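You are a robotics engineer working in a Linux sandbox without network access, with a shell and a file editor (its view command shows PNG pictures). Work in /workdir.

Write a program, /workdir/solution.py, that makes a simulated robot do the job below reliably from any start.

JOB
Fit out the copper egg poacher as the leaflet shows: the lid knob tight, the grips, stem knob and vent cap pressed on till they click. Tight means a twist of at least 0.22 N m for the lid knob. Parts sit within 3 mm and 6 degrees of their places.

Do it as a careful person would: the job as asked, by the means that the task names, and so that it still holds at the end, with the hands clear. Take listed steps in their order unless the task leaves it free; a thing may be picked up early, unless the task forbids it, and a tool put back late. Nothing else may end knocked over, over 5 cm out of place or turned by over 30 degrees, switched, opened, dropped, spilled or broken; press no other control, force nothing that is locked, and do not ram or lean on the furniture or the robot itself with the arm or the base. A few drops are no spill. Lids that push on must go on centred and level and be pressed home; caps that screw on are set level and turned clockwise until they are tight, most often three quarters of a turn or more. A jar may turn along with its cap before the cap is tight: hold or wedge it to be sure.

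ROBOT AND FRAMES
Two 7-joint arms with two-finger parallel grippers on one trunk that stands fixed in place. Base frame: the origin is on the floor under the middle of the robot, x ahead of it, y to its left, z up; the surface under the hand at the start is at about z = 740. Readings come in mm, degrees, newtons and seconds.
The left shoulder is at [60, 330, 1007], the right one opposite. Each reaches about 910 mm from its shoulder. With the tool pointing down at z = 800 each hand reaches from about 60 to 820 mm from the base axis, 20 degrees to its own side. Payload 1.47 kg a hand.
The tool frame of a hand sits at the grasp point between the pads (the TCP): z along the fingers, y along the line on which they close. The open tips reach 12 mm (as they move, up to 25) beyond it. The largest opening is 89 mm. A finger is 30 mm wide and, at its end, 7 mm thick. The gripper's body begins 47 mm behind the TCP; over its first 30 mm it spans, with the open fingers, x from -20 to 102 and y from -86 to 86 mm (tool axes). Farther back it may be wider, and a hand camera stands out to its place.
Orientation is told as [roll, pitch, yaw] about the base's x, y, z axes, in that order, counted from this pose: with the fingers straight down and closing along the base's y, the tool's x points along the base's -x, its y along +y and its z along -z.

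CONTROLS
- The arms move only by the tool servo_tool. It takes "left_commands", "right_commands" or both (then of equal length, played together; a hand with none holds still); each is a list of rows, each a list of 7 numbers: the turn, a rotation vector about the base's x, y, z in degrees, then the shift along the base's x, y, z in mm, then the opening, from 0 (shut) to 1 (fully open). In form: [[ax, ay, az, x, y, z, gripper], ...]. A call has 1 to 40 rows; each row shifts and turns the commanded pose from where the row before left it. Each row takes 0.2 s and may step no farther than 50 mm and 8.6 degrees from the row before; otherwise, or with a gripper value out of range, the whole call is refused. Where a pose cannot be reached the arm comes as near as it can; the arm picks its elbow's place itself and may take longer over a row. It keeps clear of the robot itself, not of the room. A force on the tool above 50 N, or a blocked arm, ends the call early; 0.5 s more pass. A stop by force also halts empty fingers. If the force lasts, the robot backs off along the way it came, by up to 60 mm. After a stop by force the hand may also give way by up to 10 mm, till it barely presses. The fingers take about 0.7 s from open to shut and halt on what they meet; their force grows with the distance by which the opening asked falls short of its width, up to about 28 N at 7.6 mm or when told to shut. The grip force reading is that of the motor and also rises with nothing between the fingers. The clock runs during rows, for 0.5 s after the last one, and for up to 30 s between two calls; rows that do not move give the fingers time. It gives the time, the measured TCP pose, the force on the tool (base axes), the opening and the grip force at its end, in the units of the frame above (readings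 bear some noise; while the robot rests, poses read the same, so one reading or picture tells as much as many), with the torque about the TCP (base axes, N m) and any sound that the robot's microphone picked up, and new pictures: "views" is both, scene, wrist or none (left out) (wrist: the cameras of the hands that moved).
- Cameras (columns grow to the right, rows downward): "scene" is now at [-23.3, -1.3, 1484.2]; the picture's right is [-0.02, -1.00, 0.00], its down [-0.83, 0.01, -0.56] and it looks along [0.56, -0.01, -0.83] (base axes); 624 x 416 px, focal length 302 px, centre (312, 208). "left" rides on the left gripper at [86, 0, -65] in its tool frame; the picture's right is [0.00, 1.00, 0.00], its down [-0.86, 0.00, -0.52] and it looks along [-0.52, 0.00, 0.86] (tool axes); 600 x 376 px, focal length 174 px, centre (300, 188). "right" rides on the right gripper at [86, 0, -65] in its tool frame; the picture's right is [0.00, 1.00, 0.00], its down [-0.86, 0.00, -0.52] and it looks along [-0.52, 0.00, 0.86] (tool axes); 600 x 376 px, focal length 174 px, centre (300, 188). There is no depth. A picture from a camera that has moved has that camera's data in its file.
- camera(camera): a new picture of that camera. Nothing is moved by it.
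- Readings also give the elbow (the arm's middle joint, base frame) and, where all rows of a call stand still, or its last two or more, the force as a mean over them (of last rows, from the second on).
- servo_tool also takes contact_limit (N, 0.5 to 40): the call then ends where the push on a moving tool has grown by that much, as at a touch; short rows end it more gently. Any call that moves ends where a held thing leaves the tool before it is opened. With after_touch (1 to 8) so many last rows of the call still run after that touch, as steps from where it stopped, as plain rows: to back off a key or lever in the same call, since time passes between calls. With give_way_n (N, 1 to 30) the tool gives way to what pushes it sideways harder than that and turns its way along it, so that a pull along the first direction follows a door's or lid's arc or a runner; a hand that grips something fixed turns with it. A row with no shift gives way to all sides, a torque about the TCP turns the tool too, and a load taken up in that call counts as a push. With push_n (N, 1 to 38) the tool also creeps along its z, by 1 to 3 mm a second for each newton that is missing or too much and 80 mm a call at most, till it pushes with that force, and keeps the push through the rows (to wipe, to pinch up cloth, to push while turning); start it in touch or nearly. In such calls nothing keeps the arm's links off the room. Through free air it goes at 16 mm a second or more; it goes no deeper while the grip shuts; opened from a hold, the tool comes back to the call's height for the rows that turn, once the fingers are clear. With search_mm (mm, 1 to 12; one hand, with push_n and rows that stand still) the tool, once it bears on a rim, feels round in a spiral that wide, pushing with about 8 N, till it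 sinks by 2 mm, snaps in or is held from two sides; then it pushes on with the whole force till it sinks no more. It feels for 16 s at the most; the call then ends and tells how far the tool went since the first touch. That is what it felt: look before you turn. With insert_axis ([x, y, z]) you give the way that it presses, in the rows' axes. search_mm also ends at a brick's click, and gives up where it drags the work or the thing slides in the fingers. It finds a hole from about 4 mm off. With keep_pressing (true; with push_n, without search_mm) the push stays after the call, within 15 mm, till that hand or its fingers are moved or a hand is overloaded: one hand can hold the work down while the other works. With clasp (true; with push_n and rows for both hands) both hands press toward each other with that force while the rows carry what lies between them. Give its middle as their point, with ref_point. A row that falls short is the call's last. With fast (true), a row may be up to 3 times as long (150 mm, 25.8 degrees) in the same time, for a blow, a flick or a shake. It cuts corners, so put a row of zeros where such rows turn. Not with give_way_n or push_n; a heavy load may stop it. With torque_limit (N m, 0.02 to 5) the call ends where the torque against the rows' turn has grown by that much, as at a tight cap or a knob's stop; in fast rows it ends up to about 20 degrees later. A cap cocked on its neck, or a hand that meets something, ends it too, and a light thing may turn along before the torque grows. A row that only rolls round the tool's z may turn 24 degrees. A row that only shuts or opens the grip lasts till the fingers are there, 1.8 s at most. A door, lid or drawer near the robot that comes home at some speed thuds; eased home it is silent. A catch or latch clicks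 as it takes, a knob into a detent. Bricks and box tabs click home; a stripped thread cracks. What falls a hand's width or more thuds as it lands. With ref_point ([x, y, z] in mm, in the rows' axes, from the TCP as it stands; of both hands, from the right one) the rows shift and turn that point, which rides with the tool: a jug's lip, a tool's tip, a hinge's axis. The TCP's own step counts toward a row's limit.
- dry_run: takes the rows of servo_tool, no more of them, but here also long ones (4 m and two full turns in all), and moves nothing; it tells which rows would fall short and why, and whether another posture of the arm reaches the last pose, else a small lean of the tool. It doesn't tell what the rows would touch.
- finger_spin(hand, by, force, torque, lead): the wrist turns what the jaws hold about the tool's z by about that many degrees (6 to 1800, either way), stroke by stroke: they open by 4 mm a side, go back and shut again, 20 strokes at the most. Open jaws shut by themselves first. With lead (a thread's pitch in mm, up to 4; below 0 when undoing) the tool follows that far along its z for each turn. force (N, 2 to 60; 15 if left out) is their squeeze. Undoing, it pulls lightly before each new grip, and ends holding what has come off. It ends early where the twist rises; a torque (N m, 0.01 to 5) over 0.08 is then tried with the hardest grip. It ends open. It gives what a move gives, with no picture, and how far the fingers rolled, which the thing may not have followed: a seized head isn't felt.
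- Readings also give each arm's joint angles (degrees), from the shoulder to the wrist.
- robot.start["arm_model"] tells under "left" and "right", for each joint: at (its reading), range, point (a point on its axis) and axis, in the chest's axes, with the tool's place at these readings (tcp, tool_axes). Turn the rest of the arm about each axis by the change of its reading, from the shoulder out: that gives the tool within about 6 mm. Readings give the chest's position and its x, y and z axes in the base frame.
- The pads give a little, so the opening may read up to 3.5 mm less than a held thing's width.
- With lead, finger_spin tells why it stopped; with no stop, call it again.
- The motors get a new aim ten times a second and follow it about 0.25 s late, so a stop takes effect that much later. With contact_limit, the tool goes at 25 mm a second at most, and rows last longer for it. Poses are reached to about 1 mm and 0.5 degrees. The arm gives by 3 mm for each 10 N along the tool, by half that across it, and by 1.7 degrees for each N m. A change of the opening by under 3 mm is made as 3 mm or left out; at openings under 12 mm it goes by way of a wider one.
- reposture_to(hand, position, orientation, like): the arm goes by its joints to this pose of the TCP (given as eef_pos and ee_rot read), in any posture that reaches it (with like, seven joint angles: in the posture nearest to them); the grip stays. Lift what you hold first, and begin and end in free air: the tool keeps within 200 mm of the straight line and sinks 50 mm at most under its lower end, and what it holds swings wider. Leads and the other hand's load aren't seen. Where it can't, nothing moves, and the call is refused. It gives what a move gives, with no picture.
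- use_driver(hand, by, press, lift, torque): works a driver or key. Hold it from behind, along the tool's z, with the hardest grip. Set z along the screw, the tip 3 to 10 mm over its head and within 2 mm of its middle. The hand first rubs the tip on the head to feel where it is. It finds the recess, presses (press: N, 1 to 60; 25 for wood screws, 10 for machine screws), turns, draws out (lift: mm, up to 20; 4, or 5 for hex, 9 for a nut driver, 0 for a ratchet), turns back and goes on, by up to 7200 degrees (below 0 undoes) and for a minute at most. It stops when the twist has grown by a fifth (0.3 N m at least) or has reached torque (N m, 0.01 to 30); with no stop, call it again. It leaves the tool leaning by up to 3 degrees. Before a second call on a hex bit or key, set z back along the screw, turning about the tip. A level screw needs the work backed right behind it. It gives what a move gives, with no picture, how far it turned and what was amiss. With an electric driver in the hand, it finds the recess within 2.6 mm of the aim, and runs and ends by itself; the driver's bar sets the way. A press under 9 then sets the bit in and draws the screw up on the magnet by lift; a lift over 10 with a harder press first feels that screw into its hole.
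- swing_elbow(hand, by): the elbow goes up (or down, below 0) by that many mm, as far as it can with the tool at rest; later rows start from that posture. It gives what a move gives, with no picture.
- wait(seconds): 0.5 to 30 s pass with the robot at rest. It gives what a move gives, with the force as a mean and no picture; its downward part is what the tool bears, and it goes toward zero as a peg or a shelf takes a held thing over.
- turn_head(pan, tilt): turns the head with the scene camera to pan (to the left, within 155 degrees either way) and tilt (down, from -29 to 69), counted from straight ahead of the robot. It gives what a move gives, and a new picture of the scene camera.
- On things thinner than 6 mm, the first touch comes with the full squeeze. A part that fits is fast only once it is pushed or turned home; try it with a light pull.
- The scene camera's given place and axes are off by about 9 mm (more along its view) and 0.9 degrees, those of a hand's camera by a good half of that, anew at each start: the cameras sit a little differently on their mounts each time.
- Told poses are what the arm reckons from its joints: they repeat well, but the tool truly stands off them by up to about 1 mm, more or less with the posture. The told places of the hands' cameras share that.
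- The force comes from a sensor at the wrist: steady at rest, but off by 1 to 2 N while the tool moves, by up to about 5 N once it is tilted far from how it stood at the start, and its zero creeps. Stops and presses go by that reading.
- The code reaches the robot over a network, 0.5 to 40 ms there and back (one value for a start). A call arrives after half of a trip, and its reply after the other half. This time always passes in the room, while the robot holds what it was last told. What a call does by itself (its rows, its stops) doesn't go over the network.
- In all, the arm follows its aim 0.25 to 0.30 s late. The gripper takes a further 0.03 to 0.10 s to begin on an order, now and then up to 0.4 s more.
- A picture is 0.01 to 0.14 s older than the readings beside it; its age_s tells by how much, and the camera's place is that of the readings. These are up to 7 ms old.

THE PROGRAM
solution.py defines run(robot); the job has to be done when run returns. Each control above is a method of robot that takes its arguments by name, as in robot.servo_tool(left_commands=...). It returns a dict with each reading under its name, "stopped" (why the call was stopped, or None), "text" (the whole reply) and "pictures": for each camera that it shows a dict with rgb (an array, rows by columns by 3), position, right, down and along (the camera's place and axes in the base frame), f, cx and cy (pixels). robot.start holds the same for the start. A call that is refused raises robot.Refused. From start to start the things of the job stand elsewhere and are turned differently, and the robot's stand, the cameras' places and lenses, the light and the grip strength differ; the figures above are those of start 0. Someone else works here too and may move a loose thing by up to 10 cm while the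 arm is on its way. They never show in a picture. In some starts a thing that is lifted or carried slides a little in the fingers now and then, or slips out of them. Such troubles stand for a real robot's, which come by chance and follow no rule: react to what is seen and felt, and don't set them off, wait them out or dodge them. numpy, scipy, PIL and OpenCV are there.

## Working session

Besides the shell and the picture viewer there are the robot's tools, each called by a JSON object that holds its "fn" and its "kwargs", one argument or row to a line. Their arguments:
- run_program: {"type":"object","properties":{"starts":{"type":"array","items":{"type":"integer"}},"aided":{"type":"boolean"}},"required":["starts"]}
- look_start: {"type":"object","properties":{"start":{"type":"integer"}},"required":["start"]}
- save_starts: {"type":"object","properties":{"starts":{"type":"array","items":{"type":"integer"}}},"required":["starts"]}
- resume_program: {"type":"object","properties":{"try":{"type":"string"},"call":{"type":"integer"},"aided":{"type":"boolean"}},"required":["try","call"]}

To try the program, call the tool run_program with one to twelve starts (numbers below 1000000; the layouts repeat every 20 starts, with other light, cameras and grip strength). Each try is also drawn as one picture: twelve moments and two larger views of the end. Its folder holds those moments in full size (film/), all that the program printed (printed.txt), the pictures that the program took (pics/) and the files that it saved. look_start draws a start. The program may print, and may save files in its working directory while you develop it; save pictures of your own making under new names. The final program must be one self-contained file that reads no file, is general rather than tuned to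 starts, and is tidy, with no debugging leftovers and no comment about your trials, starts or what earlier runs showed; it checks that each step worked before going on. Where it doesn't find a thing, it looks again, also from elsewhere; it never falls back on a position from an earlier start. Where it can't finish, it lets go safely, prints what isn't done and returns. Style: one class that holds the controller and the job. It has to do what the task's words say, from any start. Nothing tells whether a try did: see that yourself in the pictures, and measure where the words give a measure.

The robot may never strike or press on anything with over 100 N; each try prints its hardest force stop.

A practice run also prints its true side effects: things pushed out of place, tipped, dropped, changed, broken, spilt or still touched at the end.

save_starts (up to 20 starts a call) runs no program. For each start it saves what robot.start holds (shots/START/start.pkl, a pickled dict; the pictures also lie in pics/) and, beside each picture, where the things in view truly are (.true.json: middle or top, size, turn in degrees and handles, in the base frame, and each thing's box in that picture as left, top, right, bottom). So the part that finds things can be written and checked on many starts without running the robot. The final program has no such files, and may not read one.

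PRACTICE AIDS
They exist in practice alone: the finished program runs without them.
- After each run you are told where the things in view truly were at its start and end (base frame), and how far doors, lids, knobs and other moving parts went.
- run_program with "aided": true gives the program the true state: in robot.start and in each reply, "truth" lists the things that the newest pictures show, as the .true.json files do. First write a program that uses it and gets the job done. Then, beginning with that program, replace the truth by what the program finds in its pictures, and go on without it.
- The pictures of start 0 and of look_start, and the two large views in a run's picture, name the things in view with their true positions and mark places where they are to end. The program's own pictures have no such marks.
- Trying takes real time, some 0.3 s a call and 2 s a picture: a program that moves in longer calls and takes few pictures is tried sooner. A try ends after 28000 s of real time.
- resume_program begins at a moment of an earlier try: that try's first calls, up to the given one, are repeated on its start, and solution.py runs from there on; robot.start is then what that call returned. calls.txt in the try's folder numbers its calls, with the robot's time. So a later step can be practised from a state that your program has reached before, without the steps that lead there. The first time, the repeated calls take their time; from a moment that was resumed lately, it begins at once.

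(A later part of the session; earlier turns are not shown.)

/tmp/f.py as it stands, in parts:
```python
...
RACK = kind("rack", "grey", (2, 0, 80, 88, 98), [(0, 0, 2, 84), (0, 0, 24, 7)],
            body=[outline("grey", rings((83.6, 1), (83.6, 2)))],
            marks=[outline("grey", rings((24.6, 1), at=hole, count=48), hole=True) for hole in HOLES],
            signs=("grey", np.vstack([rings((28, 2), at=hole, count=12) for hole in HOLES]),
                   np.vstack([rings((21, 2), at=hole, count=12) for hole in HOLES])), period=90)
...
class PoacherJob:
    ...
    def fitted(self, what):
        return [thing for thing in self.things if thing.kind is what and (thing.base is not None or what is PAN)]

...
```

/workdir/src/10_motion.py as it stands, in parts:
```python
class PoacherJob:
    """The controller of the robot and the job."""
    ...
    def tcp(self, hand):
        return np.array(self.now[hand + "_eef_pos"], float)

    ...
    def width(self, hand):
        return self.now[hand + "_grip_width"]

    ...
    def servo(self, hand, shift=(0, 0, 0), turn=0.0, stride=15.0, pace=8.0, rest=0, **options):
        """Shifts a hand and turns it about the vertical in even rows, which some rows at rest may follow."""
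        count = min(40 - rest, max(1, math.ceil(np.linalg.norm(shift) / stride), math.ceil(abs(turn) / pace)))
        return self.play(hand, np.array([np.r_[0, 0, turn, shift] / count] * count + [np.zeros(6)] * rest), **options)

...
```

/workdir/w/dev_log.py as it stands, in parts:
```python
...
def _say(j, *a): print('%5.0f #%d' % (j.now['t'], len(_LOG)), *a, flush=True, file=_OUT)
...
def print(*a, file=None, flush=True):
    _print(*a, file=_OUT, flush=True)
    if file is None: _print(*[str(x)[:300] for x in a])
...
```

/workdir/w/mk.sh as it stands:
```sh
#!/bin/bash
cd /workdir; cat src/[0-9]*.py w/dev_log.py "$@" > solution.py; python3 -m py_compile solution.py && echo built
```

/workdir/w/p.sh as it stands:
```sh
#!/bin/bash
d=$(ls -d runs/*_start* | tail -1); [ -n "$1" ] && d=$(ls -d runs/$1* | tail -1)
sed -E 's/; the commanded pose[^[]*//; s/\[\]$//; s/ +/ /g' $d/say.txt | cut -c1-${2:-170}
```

```bash
cd /workdir; w/p.sh 060_start227 150 | grep -v "poacher\|sits" | head -70; w/p.sh 060_start223 150 | tail -12
```

```text
 0 #0 == side grip call 0
 56 #15 survey stem(605,102,0) side(537,180,131) side(506,95,60) egg(355,10,84) rack(720,254,86) pan(517,-90,90) egg(398,162,349) vent(346,-381,-1) li
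 56 #15 == side grip call 33 lost side grip
 56 #15 == side grip call 33
 92 #19 took side grip left [536.92 179.37 740. 131.61] yaw 132 lean 0 0 off [-0.37 0. 24.2 ] w 55.9
 108 #20 PECKS 3 side grip [0.53 0.45 0.2 ]
 108 #20 in [0.53 0.45 1. ] F [ 0.3 -0.3 0.3] j3 12
 114 #20 pressed [517.7 22.3 817.9] y90.4 F[-6. 5.4 19.3] T-0.11 w55.9
 125 #22 == side grip call 63
 161 #26 took side grip right [505.7 94.53 740. 60.61] yaw 241 lean 0 0 off [-0.34 -0. 25. ] w 55.9
 170 #27 in [ 0.08 -0.15 1.5 ] F [-0.1 -0.4 0.4] j3 -2
 176 #27 pressed [ 519. -202.5 819.3] y-90.0 F[-7.1 -3.1 19.2] T0.13 w55.9
 187 #29 == rack call 93
 219 #33 took rack left [719.45 253.34 740. 85.76] yaw 150 lean 0 0 off [-0.37 0. 30.8 ] w 12.9
 229 #34 in [ 0.28 -0.18 0.1 ] F [ 0.5 -0.8 1.4] j3 7
 241 #36 == stem knob call 116
 273 #40 took stem knob right [606.81 102.24 740. 13.18] yaw 210 lean 0 0 off [-0.02 0. 27.3 ] w 19.8
 282 #41 in [ 0.07 -0.03 1.5 ] F [0. 0. 0.7] j3 -1
 283 #41 pressed [518.9 -90.5 825.5] y-149.1 F[-2.6 -1.7 9.4] T0.00 w19.8
 293 #43 OFF out of true rack [ 0.1 -1.7 0. -0.1] 0.88 true 
 306 #47 OFF out of true rack [ 0. -1.6 0. -0. ] 0.90 true 
 324 #47 TRUED UP rack
 335 #51 == egg cup call 164
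 368 #55 took egg cup right [357.01 9.76 740. 85.01] yaw 265 lean 0 0 off [-17.9 0. 55.4] w 14.1
 377 #56 in [0.26 0.23 0. ] F [-0.1 -0.9 2.3] j3 -8
 389 #58 == egg cup call 186
 420 #62 took egg cup left [397.56 161.8 740. 347.82] yaw 528 lean 0 0 off [-18.24 0. 54.6 ] w 14.1
 430 #63 in [ 0.11 -0.04 0.2 ] F [ 0.7 -0.9 1.2] j3 8
 440 #65 == egg cup call 209
 464 #69 == egg cup call 219
 490 #71 took egg cup right [678.69 -37.82 740. 6.46] yaw -30 lean 0 0 off [-0.24 -0. 37.5 ] w 55.5
 503 #71 set down [620. 50. 740. 6.46] yaw -30 pitch 0
 503 #71 == egg cup call 232
 535 #75 took egg cup right [621.14 50.62 740. 5.54] yaw 6 lean 0 0 off [18.22 0. 55.3 ] w 14.1
 546 #76 in [-0.23 0.11 0.2 ] F [ 0.1 -0.6 0.1] j3 -20
 558 #78 == egg cup call 255
 566 #80 OFF out of true rack [-0.4 -1.6 0. -0.2] 0.68 true 
 581 #84 OFF out of true rack [-0.3 -1.7 0. -0.2] 0.80 true 
 599 #84 TRUED UP rack
 623 #90 == egg cup call 288 lost egg cup
 639 #94 leads egg cup [485.73 -62.45 782. 0.23] [425.73 -74.45 782. 0.23] [388. -78. 758. 0.23] [ 364. -114. 746. 0.2]
 656 #100 identify egg cup [486. -62. 782.] [477. -53. 791. 293. 100. 121.] tilt 157 sc 0.41 
 680 #106 identify egg cup [426. -74. 782.] [ 462. -90. 792. 374. 9. -121.] tilt 122 sc 0.36 
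 704 #112 identify egg cup [388. -78. 758.] [458. -81. 774. 396. -26. -91.] tilt 95 sc 0.28 
 728 #118 identify egg cup [ 364. -114. 746.] [ 403. -118. 812. 224. -16. -124.] tilt 125 sc 0.39 
 752 #125 leads egg cup [593.73 -86.45 794. 0.2 ] [545.73 -14.45 794. 0.17] [581.73 -38.45 794. 0.17] [473.73 -62.45 842. 0.16]
 769 #131 identify egg cup [594. -86. 794.] [549. -46. 787. 73. 41. 11.] tilt 43 sc 0.44 
 793 #137 identify egg cup [546. -14. 794.] [517. 29. 787. 22. 68. 3.] tilt 68 sc 0.45 
 818 #143 identify egg cup [582. -38. 794.] [566. -56. 783. 64. -1. -26.] tilt 26 sc 0.37 
 840 #149 identify egg cup [474. -62. 842.] [473. -64. 806. 272. -32. -54.] tilt 63 sc 0.41 
 866 #156 leads egg cup [496. 450. 758. 0.31] [473.73 -50.45 794. 0.24] [593.73 -98.45 782. 0.24] [472. -78. 758. 0.21]
 880 #162 identify egg cup [496. 450. 758.] [498. 444. 740. 127. 0. -0.] tilt 0 sc 0.88 
 880 #162 == egg cup call 439
 912 #166 took egg cup left [498.17 444.28 740. 127.26] yaw 127 lean 0 0 off [18.18 0. 54.9 ] w 14.1
 923 #167 in [-0.03 -0.07 0.3 ] F [ 1.1 -0.5 1.2] j3 26
 934 #169 == lid call 461
 964 #173 took lid right [ 598.98 -361.77 740. 92.12] yaw 150 lean 0 0 off [-0.09 0. 49.7 ] w 14.1
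 977 #174 in [ 0.22 0.17 -0.1 ] F [-0.6 -1.1 -2.3] j3 36
 989 #176 OFF out of true lid [ 0.1 1.6 0. -1.1] 0.95 true 
 1003 #180 OFF out of true lid [ 0. 1.9 0. -0.2] 0.85 true 
 1019 #180 TRUED UP lid
 1030 #184 == collar call 508
 1054 #188 took collar right [ 399.74 -452.81 740. 0. ] yaw 150 lean 0 0 off [ 0.22 -0. 24.8 ] w 41.4
 1064 #189 in [-0.02 0.32 0.1 ] F [-0.2 -1.1 -0.1] j3 21
 1074 #191 == lid knob call 530
 1101 #195 took lid knob right [ 331.23 -290.46 740. -32.85] yaw 180 lean 0 0 off [-0.07 -0. 33.7 ] w 33.4
 1109 #196 in [-0.14 0.08 4. ] F [-0.1 -0.9 0.5] j3 10
 1209 #196 tighten True (-0.01, 15) [517.8 -89.8 866.6] y-15.9 F[-5. -3.7 14.3] T0.30 w33.8
 1209 #196 screwed [517.8 -89.8 866.6] y-15.9 F[-5. -3.7 14.3] T0.30 w33.8
 1217 #198 OFF out of true lid [-0.6 1.7 0. -2.9] 0.92 true 
 758 #100 poacher [479.59 33.64 800. 191.86] d [1.54 1.07 0. 2.33] 0.96
 758 #100 sits lid [-1.3 -0.1 0. 1.8] 0.96 true 
 758 #100 == vent cap call 341
 766 #102 poacher [479.32 33.62 800. 191.97] d [-0.27 -0.02 0. 0.12] 0.93
 766 #102 sits lid [-1.4 -0.2 0. 1.9] 0.93 true 
 786 #104 took vent cap right [ 588.6 -140.72 740. 22.24] yaw 180 lean 0 0 off [ 0.1 0. 27.5] w 14.8
 796 #105 in [0.17 0.48 0.8 ] F [ 0.3 0.4 -0.8] j3 10
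 798 #105 pressed [438.3 25.3 851.5] y-168.2 F[-4.5 -4.7 11.9] T-0.01 w14.8
 809 #107 poacher [479.13 33.73 800. 191.67] d [-0.18 0.11 0. -0.26] 0.98
 809 #107 sits lid [-1.3 -0.7 0. 1.7] 0.97 true 
the poacher is fitted out
cpu 71
```

```bash
cd /workdir; cat > /tmp/t.py <<'E'
import glob,re,numpy as np
rows=[]
for d in sorted(glob.glob('runs/049*')+glob.glob('runs/051*')+glob.glob('runs/053*')+glob.glob('runs/059*')+glob.glob('runs/060*')):
    kind=None;n=0; t0=0
    for l in open(d+'/say.txt'):
        m=re.search(r'took ([a-z ]+) (left|right)',l)
        if m: kind=m[1]
        if '   in [' in l: t0=float(l.split()[0])
        m=re.search(r'pressed \[(.*?)\] y\S+ F\[(.*?)\]',l)
        if m and kind=='side grip':
            n+=1; rows.append((d[5:],n,float(m[1].split()[2]),float(m[2].split()[2]),float(l.split()[0])-t0))
for n in (1,2):
    print(n,' '.join('%.0f/%.0f'%(r[2]-800,r[3]) for r in rows if r[1]==n))
print([r for r in rows if r[2]<816.5])
E
python3 /tmp/t.py; cat w/res.sh
cat > w/dev_p.py <<'E'
_ft3 = PoacherJob.feel_to
def _ft4(j, h, place):
    r = _ft3(j, h, place)
    if j.held[h] is not None: _say(j, '      feel', np.round(j.tcp(h) - place, 1), np.array(j.now[h + '_wrist_force']), np.array(j.now[h + '_torque']), j.width(h), (r or '')[:20])
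    return r
PoacherJob.feel_to = _ft4
_ad3 = PoacherJob.advance
def _ad4(j):
    if j.fitted(RACK): raise SystemError('done')
    _ad3(j)
PoacherJob.advance = _ad4
E
w/res.sh 059_start215 86 w/dev_p.py
```

```text
1 19/16 21/19 19/13 18/16 18/16 19/19 18/21 18/20 18/19 18/18 19/14 19/20 18/20 19/17 18/20 18/21 20/20 18/23 18/20 18/18 19/14 18/13 18/18 18/20 19/19 19/16 19/18 18/13 19/19 19/17 19/16 18/18 19/20 19/19 19/19 19/14 19/19 19/20 18/19 18/16 20/20 18/20 19/20 19/21 21/20 18/18 19/16 18/19 19/16 19/20 18/17
2 18/19 18/18 10/21 18/20 19/19 18/16 18/17 19/16 19/18 19/14 16/20 19/16 18/19 19/16 5/21 19/20 19/19 18/20 19/15 18/19 17/16 18/18 17/15 18/19 19/19 12/19 20/19 17/17 18/17 20/15 19/14 17/16 18/15 18/16 18/18 18/20 17/15 18/16 18/15 8/20 18/17 19/18 16/18 17/16 19/19 18/15 18/16 19/19 17/16 19/19 19/16
[('049_start122', 2, 809.8, 20.6, 8.0), ('051_start131', 2, 816.2, 20.4, 7.0), ('051_start136', 2, 805.1, 21.1, 9.0), ('053_start208', 2, 812.0, 18.8, 7.0), ('060_start219', 2, 808.1, 19.5, 9.0)]
#!/bin/bash
cd /workdir; d=$(ls -d runs/$1* | tail -1)
python3 -c "
import pickle; s=pickle.load(open('$d/states.pkl','rb')); print('_RESUME =', repr(($2, s[$2])))" > w/_res.py
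shift; shift; w/mk.sh w/_res.py "$@"
built
```

{"fn": "resume_program", "kwargs": {
  "try": "059_start215",
  "call": 86
}}

```text
start 215: the program ran to its end; ended at 336 s after 86 calls; force stops 0; side effects: none; picture: runs/061_start215/film.png
truly, at the start (base frame, mm): copper pan middle [415.0, -20.0, 773.0], turned -90.0 degrees; cup rack middle [563.0, 240.0, 752.0], turned 119.0 degrees; egg cup middle [241.0, 207.0, 761.0], turned 102.0 degrees; egg cup middle [371.0, 426.0, 761.0], turned 112.0 degrees; egg cup middle [265.0, 21.0, 761.0], turned -85.0 degrees; egg cup middle [369.0, 319.0, 761.0], turned -141.0 degrees; copper lid middle [452.0, -362.0, 762.0], turned -107.0 degrees; brass knob collar middle [286.0, -172.0, 744.0], turned -93.0 degrees; side grip middle [545.0, 29.0, 747.0], turned -171.0 degrees; side grip middle [274.0, 113.0, 747.0], turned 92.0 degrees; stem knob middle [461.0, 469.0, 747.0], turned 139.0 degrees; lid knob middle [263.0, -284.0, 753.0], turned 93.0 degrees; vent cap middle [212.0, -232.0, 747.0], turned -78.0 degrees; leaflet middle [684.0, -101.0, 873.0], turned -90.0 degrees
truly, at the end (base frame, mm): copper pan middle [414.0, -20.0, 773.0], turned -95.0 degrees; cup rack middle [414.0, -21.0, 794.0], turned 85.0 degrees; egg cup middle [241.0, 207.0, 761.0], turned 102.0 degrees; egg cup middle [371.0, 426.0, 761.0], turned 112.0 degrees; egg cup middle [265.0, 21.0, 761.0], turned -85.0 degrees; egg cup middle [369.0, 319.0, 761.0], turned -141.0 degrees; copper lid middle [452.0, -362.0, 762.0], turned -107.0 degrees; brass knob collar middle [286.0, -172.0, 744.0], turned -93.0 degrees; side grip middle [404.0, -132.0, 802.0], turned 84.0 degrees; side grip middle [425.0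, 91.0, 802.0], turned 85.0 degrees; stem knob middle [461.0, 469.0, 747.0], turned 139.0 degrees; lid knob middle [263.0, -284.0, 753.0], turned 93.0 degrees; vent cap middle [212.0, -232.0, 747.0], turned -78.0 degrees; leaflet middle [684.0, -101.0, 873.0], turned -90.0 degrees
Traceback (most recent call last):
  File "solution.py", line 2145, in _run
    j.work()
    ~~~~~~^^
  File "solution.py", line 2009, in work
    self.advance()
    ~~~~~~~~~~~~^^
  File "solution.py", line 2180, in _ad4
    if j.fitted(RACK): raise SystemError('done')
                       ^^^^^^
cpu 10
```

```bash
cd /workdir; w/p.sh 061 150 | head -34; w/p.sh 060_start219 150 | grep -A1 "808.1"; ls runs/060_start219/film
```

```text
 175 #0 == rack call 86
 184 #2 poacher [414.44 -19.04 740. 90.31] d [-0.54 0.7 0. 0.02] 0.85
 204 #4 took rack left [561.9 240.92 740. 29.16] yaw 180 lean 0 0 off [-0.4 0. 29.5] w 12.9
 213 #5 feel [ 0.4 -0.5 8.5] [-0.1 0.3 -0.1] [ 0. 0.04 -0.03] 12.9 stopped in row 22 (l
 216 #5 feel [0.1 0. 8.5] [0.2 0. 0. ] [-0.01 -0.04 -0.01] 12.9 stopped in row 8 (le
 218 #5 feel [0.3 0.3 8.5] [ 0.3 0.2 -0.4] [-0.11 0.05 0.03] 12.9 stopped in row 7 (le
 221 #5 feel [-0.9 -0.4 8.4] [-0.2 0.5 0.4] [ 0.02 -0.01 0.05] 12.9 stopped in row 7 (le
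 224 #5 feel [0.6 0.5 8.4] [0. 0.4 0. ] [-0.13 0.01 0.02] 12.9 stopped in row 7 (le
 227 #5 feel [-0. -0.6 8.6] [ 0.4 0.2 -0.2] [-0.08 0.09 0.02] 12.9 stopped in row 7 (le
 229 #5 feel [-0.2 0.8 8.6] [0.1 0.2 0.2] [-0.01 0.01 -0.04] 12.9 stopped in row 7 (le
 232 #5 feel [-0.2 0. 8.3] [ 0. 0.4 -0.3] [-0.08 0.09 0.02] 12.9 stopped in row 7 (le
 235 #5 feel [-0.1 -0.6 8.5] [ 0. 0.1 -0.1] [-0.03 0.05 -0.01] 12.9 stopped in row 8 (le
 238 #5 feel [-0.3 -0.2 8.5] [-0.5 -0.8 -0.1] [-0.04 0.06 -0.03] 12.9 stopped in row 7 (le
 240 #5 feel [0.9 0.2 8.2] [ 0. 0.3 -0.1] [-0.08 0. 0.03] 12.9 stopped in row 7 (le
 243 #5 feel [ 0.2 -0.3 8.4] [0.6 0. 0.5] [-0.16 -0.03 0.02] 12.9 stopped in row 8 (le
 246 #5 feel [-0.2 0.2 8.4] [0.7 0. 0.2] [-0.12 0.01 0.04] 12.9 stopped in row 8 (le
 249 #5 feel [0.3 0.9 8.4] [ 1.1 0.8 -0.3] [-0.16 0.01 0.04] 12.9 stopped in row 8 (le
 252 #5 feel [-0.4 -0.1 8.4] [0.8 1.7 0.5] [-0.06 0. -0.05] 12.9 stopped in row 7 (le
 254 #5 feel [-0.2 0.2 8.3] [ 0.4 0.5 -0.2] [-0.13 0.04 0.03] 12.9 stopped in row 8 (le
 257 #5 feel [-0.1 -0.2 8.4] [-0.1 1. -0.4] [-0.1 0.03 0.01] 12.9 stopped in row 8 (le
 260 #5 feel [-0.4 0.1 8.5] [-0.5 1.1 0.4] [-0.05 0.06 -0.06] 12.9 stopped in row 7 (le
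 263 #5 feel [-0.1 -0.2 8.4] [-0.7 0.9 0. ] [-0.05 -0.01 0.03] 12.9 stopped in row 7 (le
 266 #5 feel [ 0.9 -0.6 8.5] [ 0.1 0.3 -0.4] [-0.14 -0.01 0.01] 12.9 stopped in row 8 (le
 283 #5 SEARCH [ 0.8 0.2 -3.2] [-0.6 2.6 8.5] None 
 283 #5 PECKS 20 rack [ 1.71 -0.37 2.8 ]
 283 #5 in [ 1.71 -0.37 2.8 ] F [-0.6 2.6 8.5] j3 15
 294 #7 poacher [413.72 -19.82 740. 84.8 ] d [-0.72 -0.78 0. -5.51] 0.84
 294 #7 OFF out of true rack [ 0.8 -1.5 0. 6.9] 0.93 true 
 307 #11 OFF out of true rack [ 0.6 -1.5 0. 6.9] 0.93 true 
 325 #11 TRUED UP rack
 336 #15 sits rack [-0.5 -0.3 0. -0. ] 0.92 true 
Traceback (most recent call last):
 File "solution.py", line 2145, in _run
 j.work()
00_0s.png
01_36s.png
02_81s.png
03_135s.png
04_209s.png
05_296s.png
06_412s.png
07_571s.png
08_747s.png
09_925s.png
10_1083s.png
11_1264s.png
```

```bash
cd /workdir; cat > w/dev_p.py <<'E'
def _ph(j, h):
    load = j.held[h]; p0 = j.tcp(h); f0 = np.array(j.now[h + '_wrist_force'])
    def show(tag): _say(j, '   ', tag, np.round(j.tcp(h) - p0, 1), np.round(j.now[h + '_wrist_force'] - f0, 1), np.array(j.now[h + '_torque']), load.clicked)
    for force in range(11, 30, 3):
        j.servo(h, rest=3, push_n=force); show(force)
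        if j.tcp(h)[2] < p0[2] - 14: break
    o = j.robot.camera(camera='scene'); _say(j, [(t['name'], t['centre'], t['tilt']) for t in o['truth'] if 'pan' in t['name']])
    raise SystemError('done')
PoacherJob.press_home = _ph
E
w/res.sh 060_start219 145 w/dev_p.py
```

```text
built
```

{"fn": "resume_program", "kwargs": {
  "try": "060_start219",
  "call": 145,
  "aided": true
}}

```text
start 219: the program ran to its end; ended at 316 s after 25 calls; force stops 0; side effects: pan grip0 is still touched; picture: runs/062_start219/film.png
truly, at the start (base frame, mm): copper pan middle [415.0, 80.0, 773.0], turned -90.0 degrees; cup rack middle [601.0, 448.0, 752.0], turned 74.0 degrees; egg cup middle [248.0, 276.0, 761.0], turned -32.0 degrees; egg cup middle [370.0, 586.0, 761.0], turned -31.0 degrees; egg cup middle [554.0, 261.0, 761.0], turned -51.0 degrees; egg cup middle [340.0, 279.0, 761.0], turned 85.0 degrees; copper lid middle [433.0, -282.0, 762.0], turned 144.0 degrees; brass knob collar middle [242.0, -106.0, 744.0], turned 47.0 degrees; side grip middle [564.0, 20.0, 747.0], turned 137.0 degrees; side grip middle [537.0, -101.0, 747.0], turned 155.0 degrees; stem knob middle [424.0, 298.0, 747.0], turned -76.0 degrees; lid knob middle [448.0, -104.0, 753.0], turned -126.0 degrees; vent cap middle [315.0, -96.0, 747.0], turned 165.0 degrees; leaflet middle [724.0, 22.0, 873.0], turned -91.0 degrees
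truly, at the end (base frame, mm): copper pan middle [415.0, 92.0, 806.0], turned -90.0 degrees; cup rack middle [601.0, 448.0, 752.0], turned 74.0 degrees; egg cup middle [248.0, 276.0, 761.0], turned -32.0 degrees; egg cup middle [370.0, 586.0, 761.0], turned -31.0 degrees; egg cup middle [554.0, 261.0, 761.0], turned -51.0 degrees; egg cup middle [340.0, 279.0, 761.0], turned 85.0 degrees; copper lid middle [433.0, -282.0, 762.0], turned 144.0 degrees; brass knob collar middle [242.0, -106.0, 744.0], turned 47.0 degrees; side grip middle [416.0, 204.0, 777.0], turned 90.0 degrees; side grip middle [415.0, 8.0, 886.0], turned 90.0 degrees; stem knob middle [424.0, 298.0, 747.0], turned -76.0 degrees; lid knob middle [448.0, -104.0, 753.0], turned -126.0 degrees; vent cap middle [315.0, -96.0, 747.0], turned 165.0 degrees; leaflet middle [724.0, 22.0, 873.0], turned -91.0 degrees
Traceback (most recent call last):
  File "solution.py", line 1988, in advance
    self.fit_part(task, plan)
    ~~~~~~~~~~~~~^^^^^^^^^^^^
  File "solution.py", line 1951, in fit_part
    self.press_home(hand)
    ~~~~~~~~~~~~~~~^^^^^^
  File "solution.py", line 2179, in _ph
    raise SystemError('d
cpu 3
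```

```bash
cd /workdir; w/p.sh 062 170 | head -16
```

```text
 269 #0 == side grip call 145
 278 #2 poacher [415.54 81.89 740. 90.59] d [0.11 0.08 0. 0.2 ] 0.87
 297 #4 took side grip right [563.35 20.5 740. 137.43] yaw 317 lean 0 0 off [-0.29 -0. 24.6 ] w 56.1
 306 #5 in [0.32 0.33 1.3 ] F [ 0.8 -0.1 -0.1] j3 -2
 308 #5 11 [ 0.7 0.4 -0.4] [-2.3 -3.5 10.8] [-0.1 0.14 -0.03] False
 309 #5 14 [ 1.1 1.5 -1. ] [-1.5 -2.3 12.7] [-0.08 0.1 -0.02] False
 310 #5 17 [ 1.2 2.2 -2.8] [-3.6 -3. 15.3] [-0.27 0.25 -0.1 ] True
 312 #5 20 [ 0.8 3.8 -4.1] [-2.7 -0.3 17.9] [-0.24 0.18 -0.09] True
 313 #5 23 [ 0.7 6.9 -7.3] [-3.1 2.5 19.4] [-0.13 0.16 -0.1 ] True
 315 #5 26 [ 0.5 10.2 -11.5] [-2.4 6.8 20.5] [ 0. 0.17 -0.08] True
 316 #5 29 [ 1. 6.2 -32.2] [-0.6 5.1 12.2] [-0.11 0.02 0.01] True
 316 #5 [('copper pan', [415.0, 92.0, 806.0], 29)]
Traceback (most recent call last):
 File "solution.py", line 1988, in advance
 self.fit_part(task, plan)
 ~~~~~~~~~~~~~^^^^^^^^^^^^
```

```bash
cd /workdir; wc -l src/*.py; cat w/mk.sh w/res.sh w/dev_log.py; cat w/ed.py; cat w/dev_p.py
```

```text
   324 src/00_head.py
   319 src/10_motion.py
   208 src/20_vision.py
   297 src/30_survey.py
   220 src/35_hunt.py
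   239 src/40_plan.py
   413 src/50_work.py
  2020 total
#!/bin/bash
cd /workdir; cat src/[0-9]*.py w/dev_log.py "$@" > solution.py; python3 -m py_compile solution.py && echo built
#!/bin/bash
cd /workdir; d=$(ls -d runs/$1* | tail -1)
python3 -c "
import pickle; s=pickle.load(open('$d/states.pkl','rb')); print('_RESUME =', repr(($2, s[$2])))" > w/_res.py
shift; shift; w/mk.sh w/_res.py "$@"


import pickle, traceback, time as _time
np.set_printoptions(suppress=True, precision=2, linewidth=200)
_LOG = []
def _strip(x):
    return Record(kind=x.kind.name, pose=x.pose.copy(), fitted=x.base is not None)
def _wrap(name, after):
    f = getattr(PoacherJob, name)
    def g(self, *a, **k):
        r = f(self, *a, **k); after(self, r, *a, **k); return r
    setattr(PoacherJob, name, g)
def _snap(j, v, cam):
    h = j.held.get(cam)
    _LOG.append(dict(cam=cam, f=v.f, axes=v.axes, origin=v.origin, centre=v.centre, mounts=dict(j.mounts), things=[_strip(t) for t in j.things], leaflet=j.leaflet, table=j.table,
        held=None if h is None else dict(kind=h.thing.kind.name, offset=h.offset, outline=h.outline, width=h.width), truth=j.last_truth,
        state={k: x for k, x in j.now.items() if k not in ('pictures', 'arm_model', 'truth')}))
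_OUT = open('say.txt', 'w')
def _say(j, *a): print('%5.0f #%d' % (j.now['t'], len(_LOG)), *a, flush=True, file=_OUT)
_print = print
def print(*a, file=None, flush=True):
    _print(*a, file=_OUT, flush=True)
    if file is None: _print(*[str(x)[:300] for x in a])
def _st(j, h): return '%s y%.1f F%s T%.2f w%.1f' % (j.tcp(h), j.yaw(h), np.array(j.now[h + '_wrist_force']), j.twist(h), j.width(h))
_wrap('snap', _snap)
_wrap('survey', lambda j, r: _say(j, 'survey', ' '.join('%s(%.0f,%.0f,%.0f)' % (t.kind.name.split()[0], *t.pose[[0, 1, 3]]) for t in j.things), 'leaflet', j.leaflet))
_wrap('take', lambda j, r, g: _say(j, 'took', g.thing.kind.name, g.hand, g.thing.pose, 'yaw %.0f lean %.0f %.0f' % (g.yaw, *g.lean), 'off', j.held[g.hand].offset, 'w', j.held[g.hand].width))
_wrap('set_down', lambda j, r, l, **k: _say(j, 'set down', l.pose, 'yaw %.0f pitch %.0f' % (l.yaw, l.lean[0])))
def _tr(j, what, pose):
    c = [t for t in j.last_truth or [] if t['name'] == _TN.get(what.name, what.name)]
    t = min(c, key=lambda t: apart(t['centre'], pose), default=None)
    return '' if t is None else 'true err %s tilt %.0f' % (np.round(placed([0, 0, t['size'][2] / 2], pose) - t['centre'], 1), t['tilt'])
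_wrap('identify', lambda j, r, v, what, lead, *a: _say(j, '  identify', what.name, lead.round(), r[0].round(), 'tilt %.0f sc %.2f' % (tilt_of(r[0]), r[1]), _tr(j, what, r[0])))
_wrap('leads', lambda j, r, v, what: _say(j, '  leads', what.name, *[l.round(2) for l in r]))
_wrap('make_room', lambda j, r, t: _say(j, '  made room for', t.kind.name))
_wrap('slide_pan', lambda j, r, *a: _say(j, '  slide', r))
_co = PoacherJob.close_on
def _co2(j, g):
    r = _co(j, g)
    if not r: _say(j, '  MISS', g.place, 'yaw %.0f lean %.0f %.0f' % (g.yaw, *g.lean), 'width', g.width, 'last', j.last_shut)
    return r
PoacherJob.close_on = _co2
_ft = PoacherJob.feel_to
def _ft2(j, h, place):
    r = _ft(j, h, place); j.last_shut = ('short by', j.tcp(h) - place); return r
PoacherJob.feel_to = _ft2
_so = PoacherJob.set_opening
def _so2(j, h, o):
    _so(j, h, o)
    if o == 0: j.last_shut = (*j.last_shut, 'w', j.width(h))
PoacherJob.set_opening = _so2
_wrap('lower_in', lambda j, r, h, task, plan: _say(j, '  in', j.tcp(h) - r, 'F', np.array(j.now[h + '_wrist_force']), 'j3 %.0f' % j.joints(h)[2]))
_sv = PoacherJob.servo
def _sv2(j, h, *a, **k):
    if 'search_mm' not in k: return _sv(j, h, *a, **k)
    p = j.tcp(h); r = _sv(j, h, *a, **k); _say(j, '    SEARCH', j.tcp(h) - p, np.array(j.now[h + '_wrist_force']), r, [l[:150] for l in j.now['text'].splitlines() if 'felt' in l or 'sank' in l or 'search' in l]); return r
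PoacherJob.servo = _sv2
_wrap('press_home', lambda j, r, h: _say(j, '  pressed', _st(j, h)))
_wrap('screw_home', lambda j, r, h, *a: _say(j, '  screwed', _st(j, h)))
_TN = {'pan': 'copper pan', 'rack': 'cup rack', 'lid': 'copper lid', 'collar': 'brass knob collar'}
def _true(j, thing, near=None):
    c = [t for t in j.last_truth or [] if t['name'] == _TN.get(thing.kind.name, thing.kind.name)]
    t = min(c, key=lambda t: apart(t['centre'], thing.pose if near is None else near), default=None)
    return None if t is None else np.r_[t['centre'][:2], t['foot_top_z'][0], thing.pose[3] + wrap(t['yaw'] - thing.pose[3], thing.kind.period or 1e-6)]
def _rel(j, p, base):
    a, b = _true(j, base), _true(j, p)
    return '' if a is None or b is None else np.round(relative(a, b) - p.place, 1)
_in = PoacherJob.judge
def _in2(j, v, p):
    base = p.base; true = _rel(j, p, base); pose, r = _in(j, v, p)
    e = relative(within(base.pose, p.place), pose); e[3] = wrap(e[3], p.kind.period or 1e-6)
    _say(j, '  OFF ' + r if r else '  sits', p.kind.name, np.round(e, 1), "%.2f" % (max(f[1] for f in j.fits[-15:]) if p.kind is RACK else j.last_fit[1]), 'true', true); return pose, r
PoacherJob.judge = _in2
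_wrap('tighten', lambda j, r, h, *a: _say(j, '    tighten', r, a, _st(j, h)))
_fit = PoacherJob.fit; PoacherJob.fits = []
def _fit2(self, *a, **k):
    self.last_fit = _fit(self, *a, **k); self.fits = self.fits[-15:] + [(*self.last_fit, a[1])]; return self.last_fit
PoacherJob.fit = _fit2
_sp = PoacherJob.sight_poacher
def _sp2(j, views):
    p = j.anchor().pose.copy()
    try: return _sp(j, views)
    finally: _say(j, '  poacher', j.last_fit[0], 'd', j.last_fit[0] - p, '%.2f' % j.last_fit[1])
PoacherJob.sight_poacher = _sp2
_note = PoacherJob.note
def _note2(j, h, reply, aim=None):
    heard = [l for l in reply['text'].splitlines() if l.startswith('heard') and 'snap' not in l]
    if heard or reply['stopped'] and not any(w in reply['stopped'] for w in ('as much as was asked', 'by as much', 'torque', 'twist')):
        _say(j, '    !', reply['stopped'], heard, reply[h + '_eef_pos'])
    return _note(j, h, reply, aim)
PoacherJob.note = _note2
def _snap2(self, camera):
    o = self.robot.camera(camera=camera); self.last_truth = o.get('truth')
    v = self.develop(camera, o['pictures'][camera]); _snap(self, v, camera)
    return v
PoacherJob.snap = _snap2
import io, base64, zlib
_STATES, _CALLS, _RESUME = {}, [0], None
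_FIXED = {('k', i): k for i, k in enumerate(KINDS)}; _FIXED['p', 0] = PLUMB
class _P(pickle.Pickler):
    def persistent_id(self, o):
        return next((key for key, k in _FIXED.items() if k is o), None) if isinstance(o, Record) or o is PLUMB else None
class _U(pickle.Unpickler):
    def persistent_load(self, key): return _FIXED[tuple(key)]
def _keep(j):
    for t in j.things: t.sightings = []
    b = io.BytesIO(); _P(b).dump({k: v for k, v in vars(j).items() if k not in ('troubles', 'robot', 'now', 'last_fit', 'last_truth', 'fits')})
    _STATES[_CALLS[0]] = base64.b64encode(zlib.compress(b.getvalue())).decode()
_ad = PoacherJob.advance
def _ad2(j):
    _say(j, '==', j.undone()[0].kind.name, 'call', _CALLS[0], *['lost ' + l.kind.name for l in j.lost]); _keep(j); _ad(j)
PoacherJob.advance = _ad2
class _Counting:
    def __init__(self, robot): self._r, self.start, self.Refused = robot, robot.start, robot.Refused
    def __getattr__(self, name):
        def call(**k):
            _CALLS[0] += 1
            return getattr(self._r, name)(**k)
        return call
def _run(robot):
    robot = _Counting(robot)
    if _RESUME is None: return PoacherJob(robot).work()
    j = PoacherJob.__new__(PoacherJob); vars(j).update(_U(io.BytesIO(zlib.decompress(base64.b64decode(_RESUME[1])))).load())
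    j.robot, j.now, _CALLS[0] = robot, robot.start, _RESUME[0]; j.troubles = (RuntimeError, robot.Refused)
    j.work()
def run(robot):
    t0 = _time.process_time()
    try: _run(robot)
    except Exception: print(traceback.format_exc(limit=-3)[-700:])
    print('cpu %.0f' % (_time.process_time() - t0))
    pickle.dump(_LOG, open('log.pkl', 'wb')); pickle.dump(_STATES, open('states.pkl', 'wb'))
_wrap('drag', lambda j, r, t, g: _say(j, '  drag', r, t.kind.name))
_wrap('release', lambda j, r, h: None)
_wrap('true_up', lambda j, r, h, p, k: _say(j, '  TRUED UP', p.kind.name))
_fin = PoacherJob.finish
def _fin2(j):
    T = [t for p in _LOG[-2:] for t in p['truth'] or []]
    g = lambda n: next((t for t in T[::-1] if t['name'] == n), None)
    if g('copper lid') and g('vent cap') and g('copper pan'):
        l, c, p = g('copper lid'), g('vent cap'), g('copper pan')
        print('END lid-pan %s yaw %.0f cap z %.0f r %.0f' % (np.subtract(l['centre'], p['centre']), wrap(l['yaw'] - p['yaw'], 180), c['centre'][2], apart(c['centre'], l['centre'])))
    _fin(j)
PoacherJob.finish = _fin2
_si = PoacherJob.slip_in
def _si2(j, h, home):
    c = _CALLS[0]
    try: _si(j, h, home)
    finally:
        if _CALLS[0] - c > 1: _say(j, '    PECKS', (_CALLS[0] - c + 1) // 2, j.held[h] and j.held[h].thing.kind.name, j.tcp(h) - home)
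PoacherJob.slip_in = _si2
def sub(fn, a, b, n=1):
    fn = 'src/' + fn; s = open(fn).read(); assert s.count(a) >= 1, (fn, a); open(fn, 'w').write(s.replace(a, b) if n == 0 else s.replace(a, b, n))
def cut(fn, a, b, new):
    fn = 'src/' + fn; s = open(fn).read(); i = s.index(a); k = s.index(b, i + 1) if b else len(s); open(fn, 'w').write(s[:i] + new + s[k:])
H, M, V, S, P, W = '00_head.py', '10_motion.py', '20_vision.py', '30_survey.py', '40_plan.py', '50_work.py'
def _ph(j, h):
    load = j.held[h]; p0 = j.tcp(h); f0 = np.array(j.now[h + '_wrist_force'])
    def show(tag): _say(j, '   ', tag, np.round(j.tcp(h) - p0, 1), np.round(j.now[h + '_wrist_force'] - f0, 1), np.array(j.now[h + '_torque']), load.clicked)
    for force in range(11, 30, 3):
        j.servo(h, rest=3, push_n=force); show(force)
        if j.tcp(h)[2] < p0[2] - 14: break
    o = j.robot.camera(camera='scene'); _say(j, [(t['name'], t['centre'], t['tilt']) for t in o['truth'] if 'pan' in t['name']])
    raise SystemError('done')
PoacherJob.press_home = _ph
```

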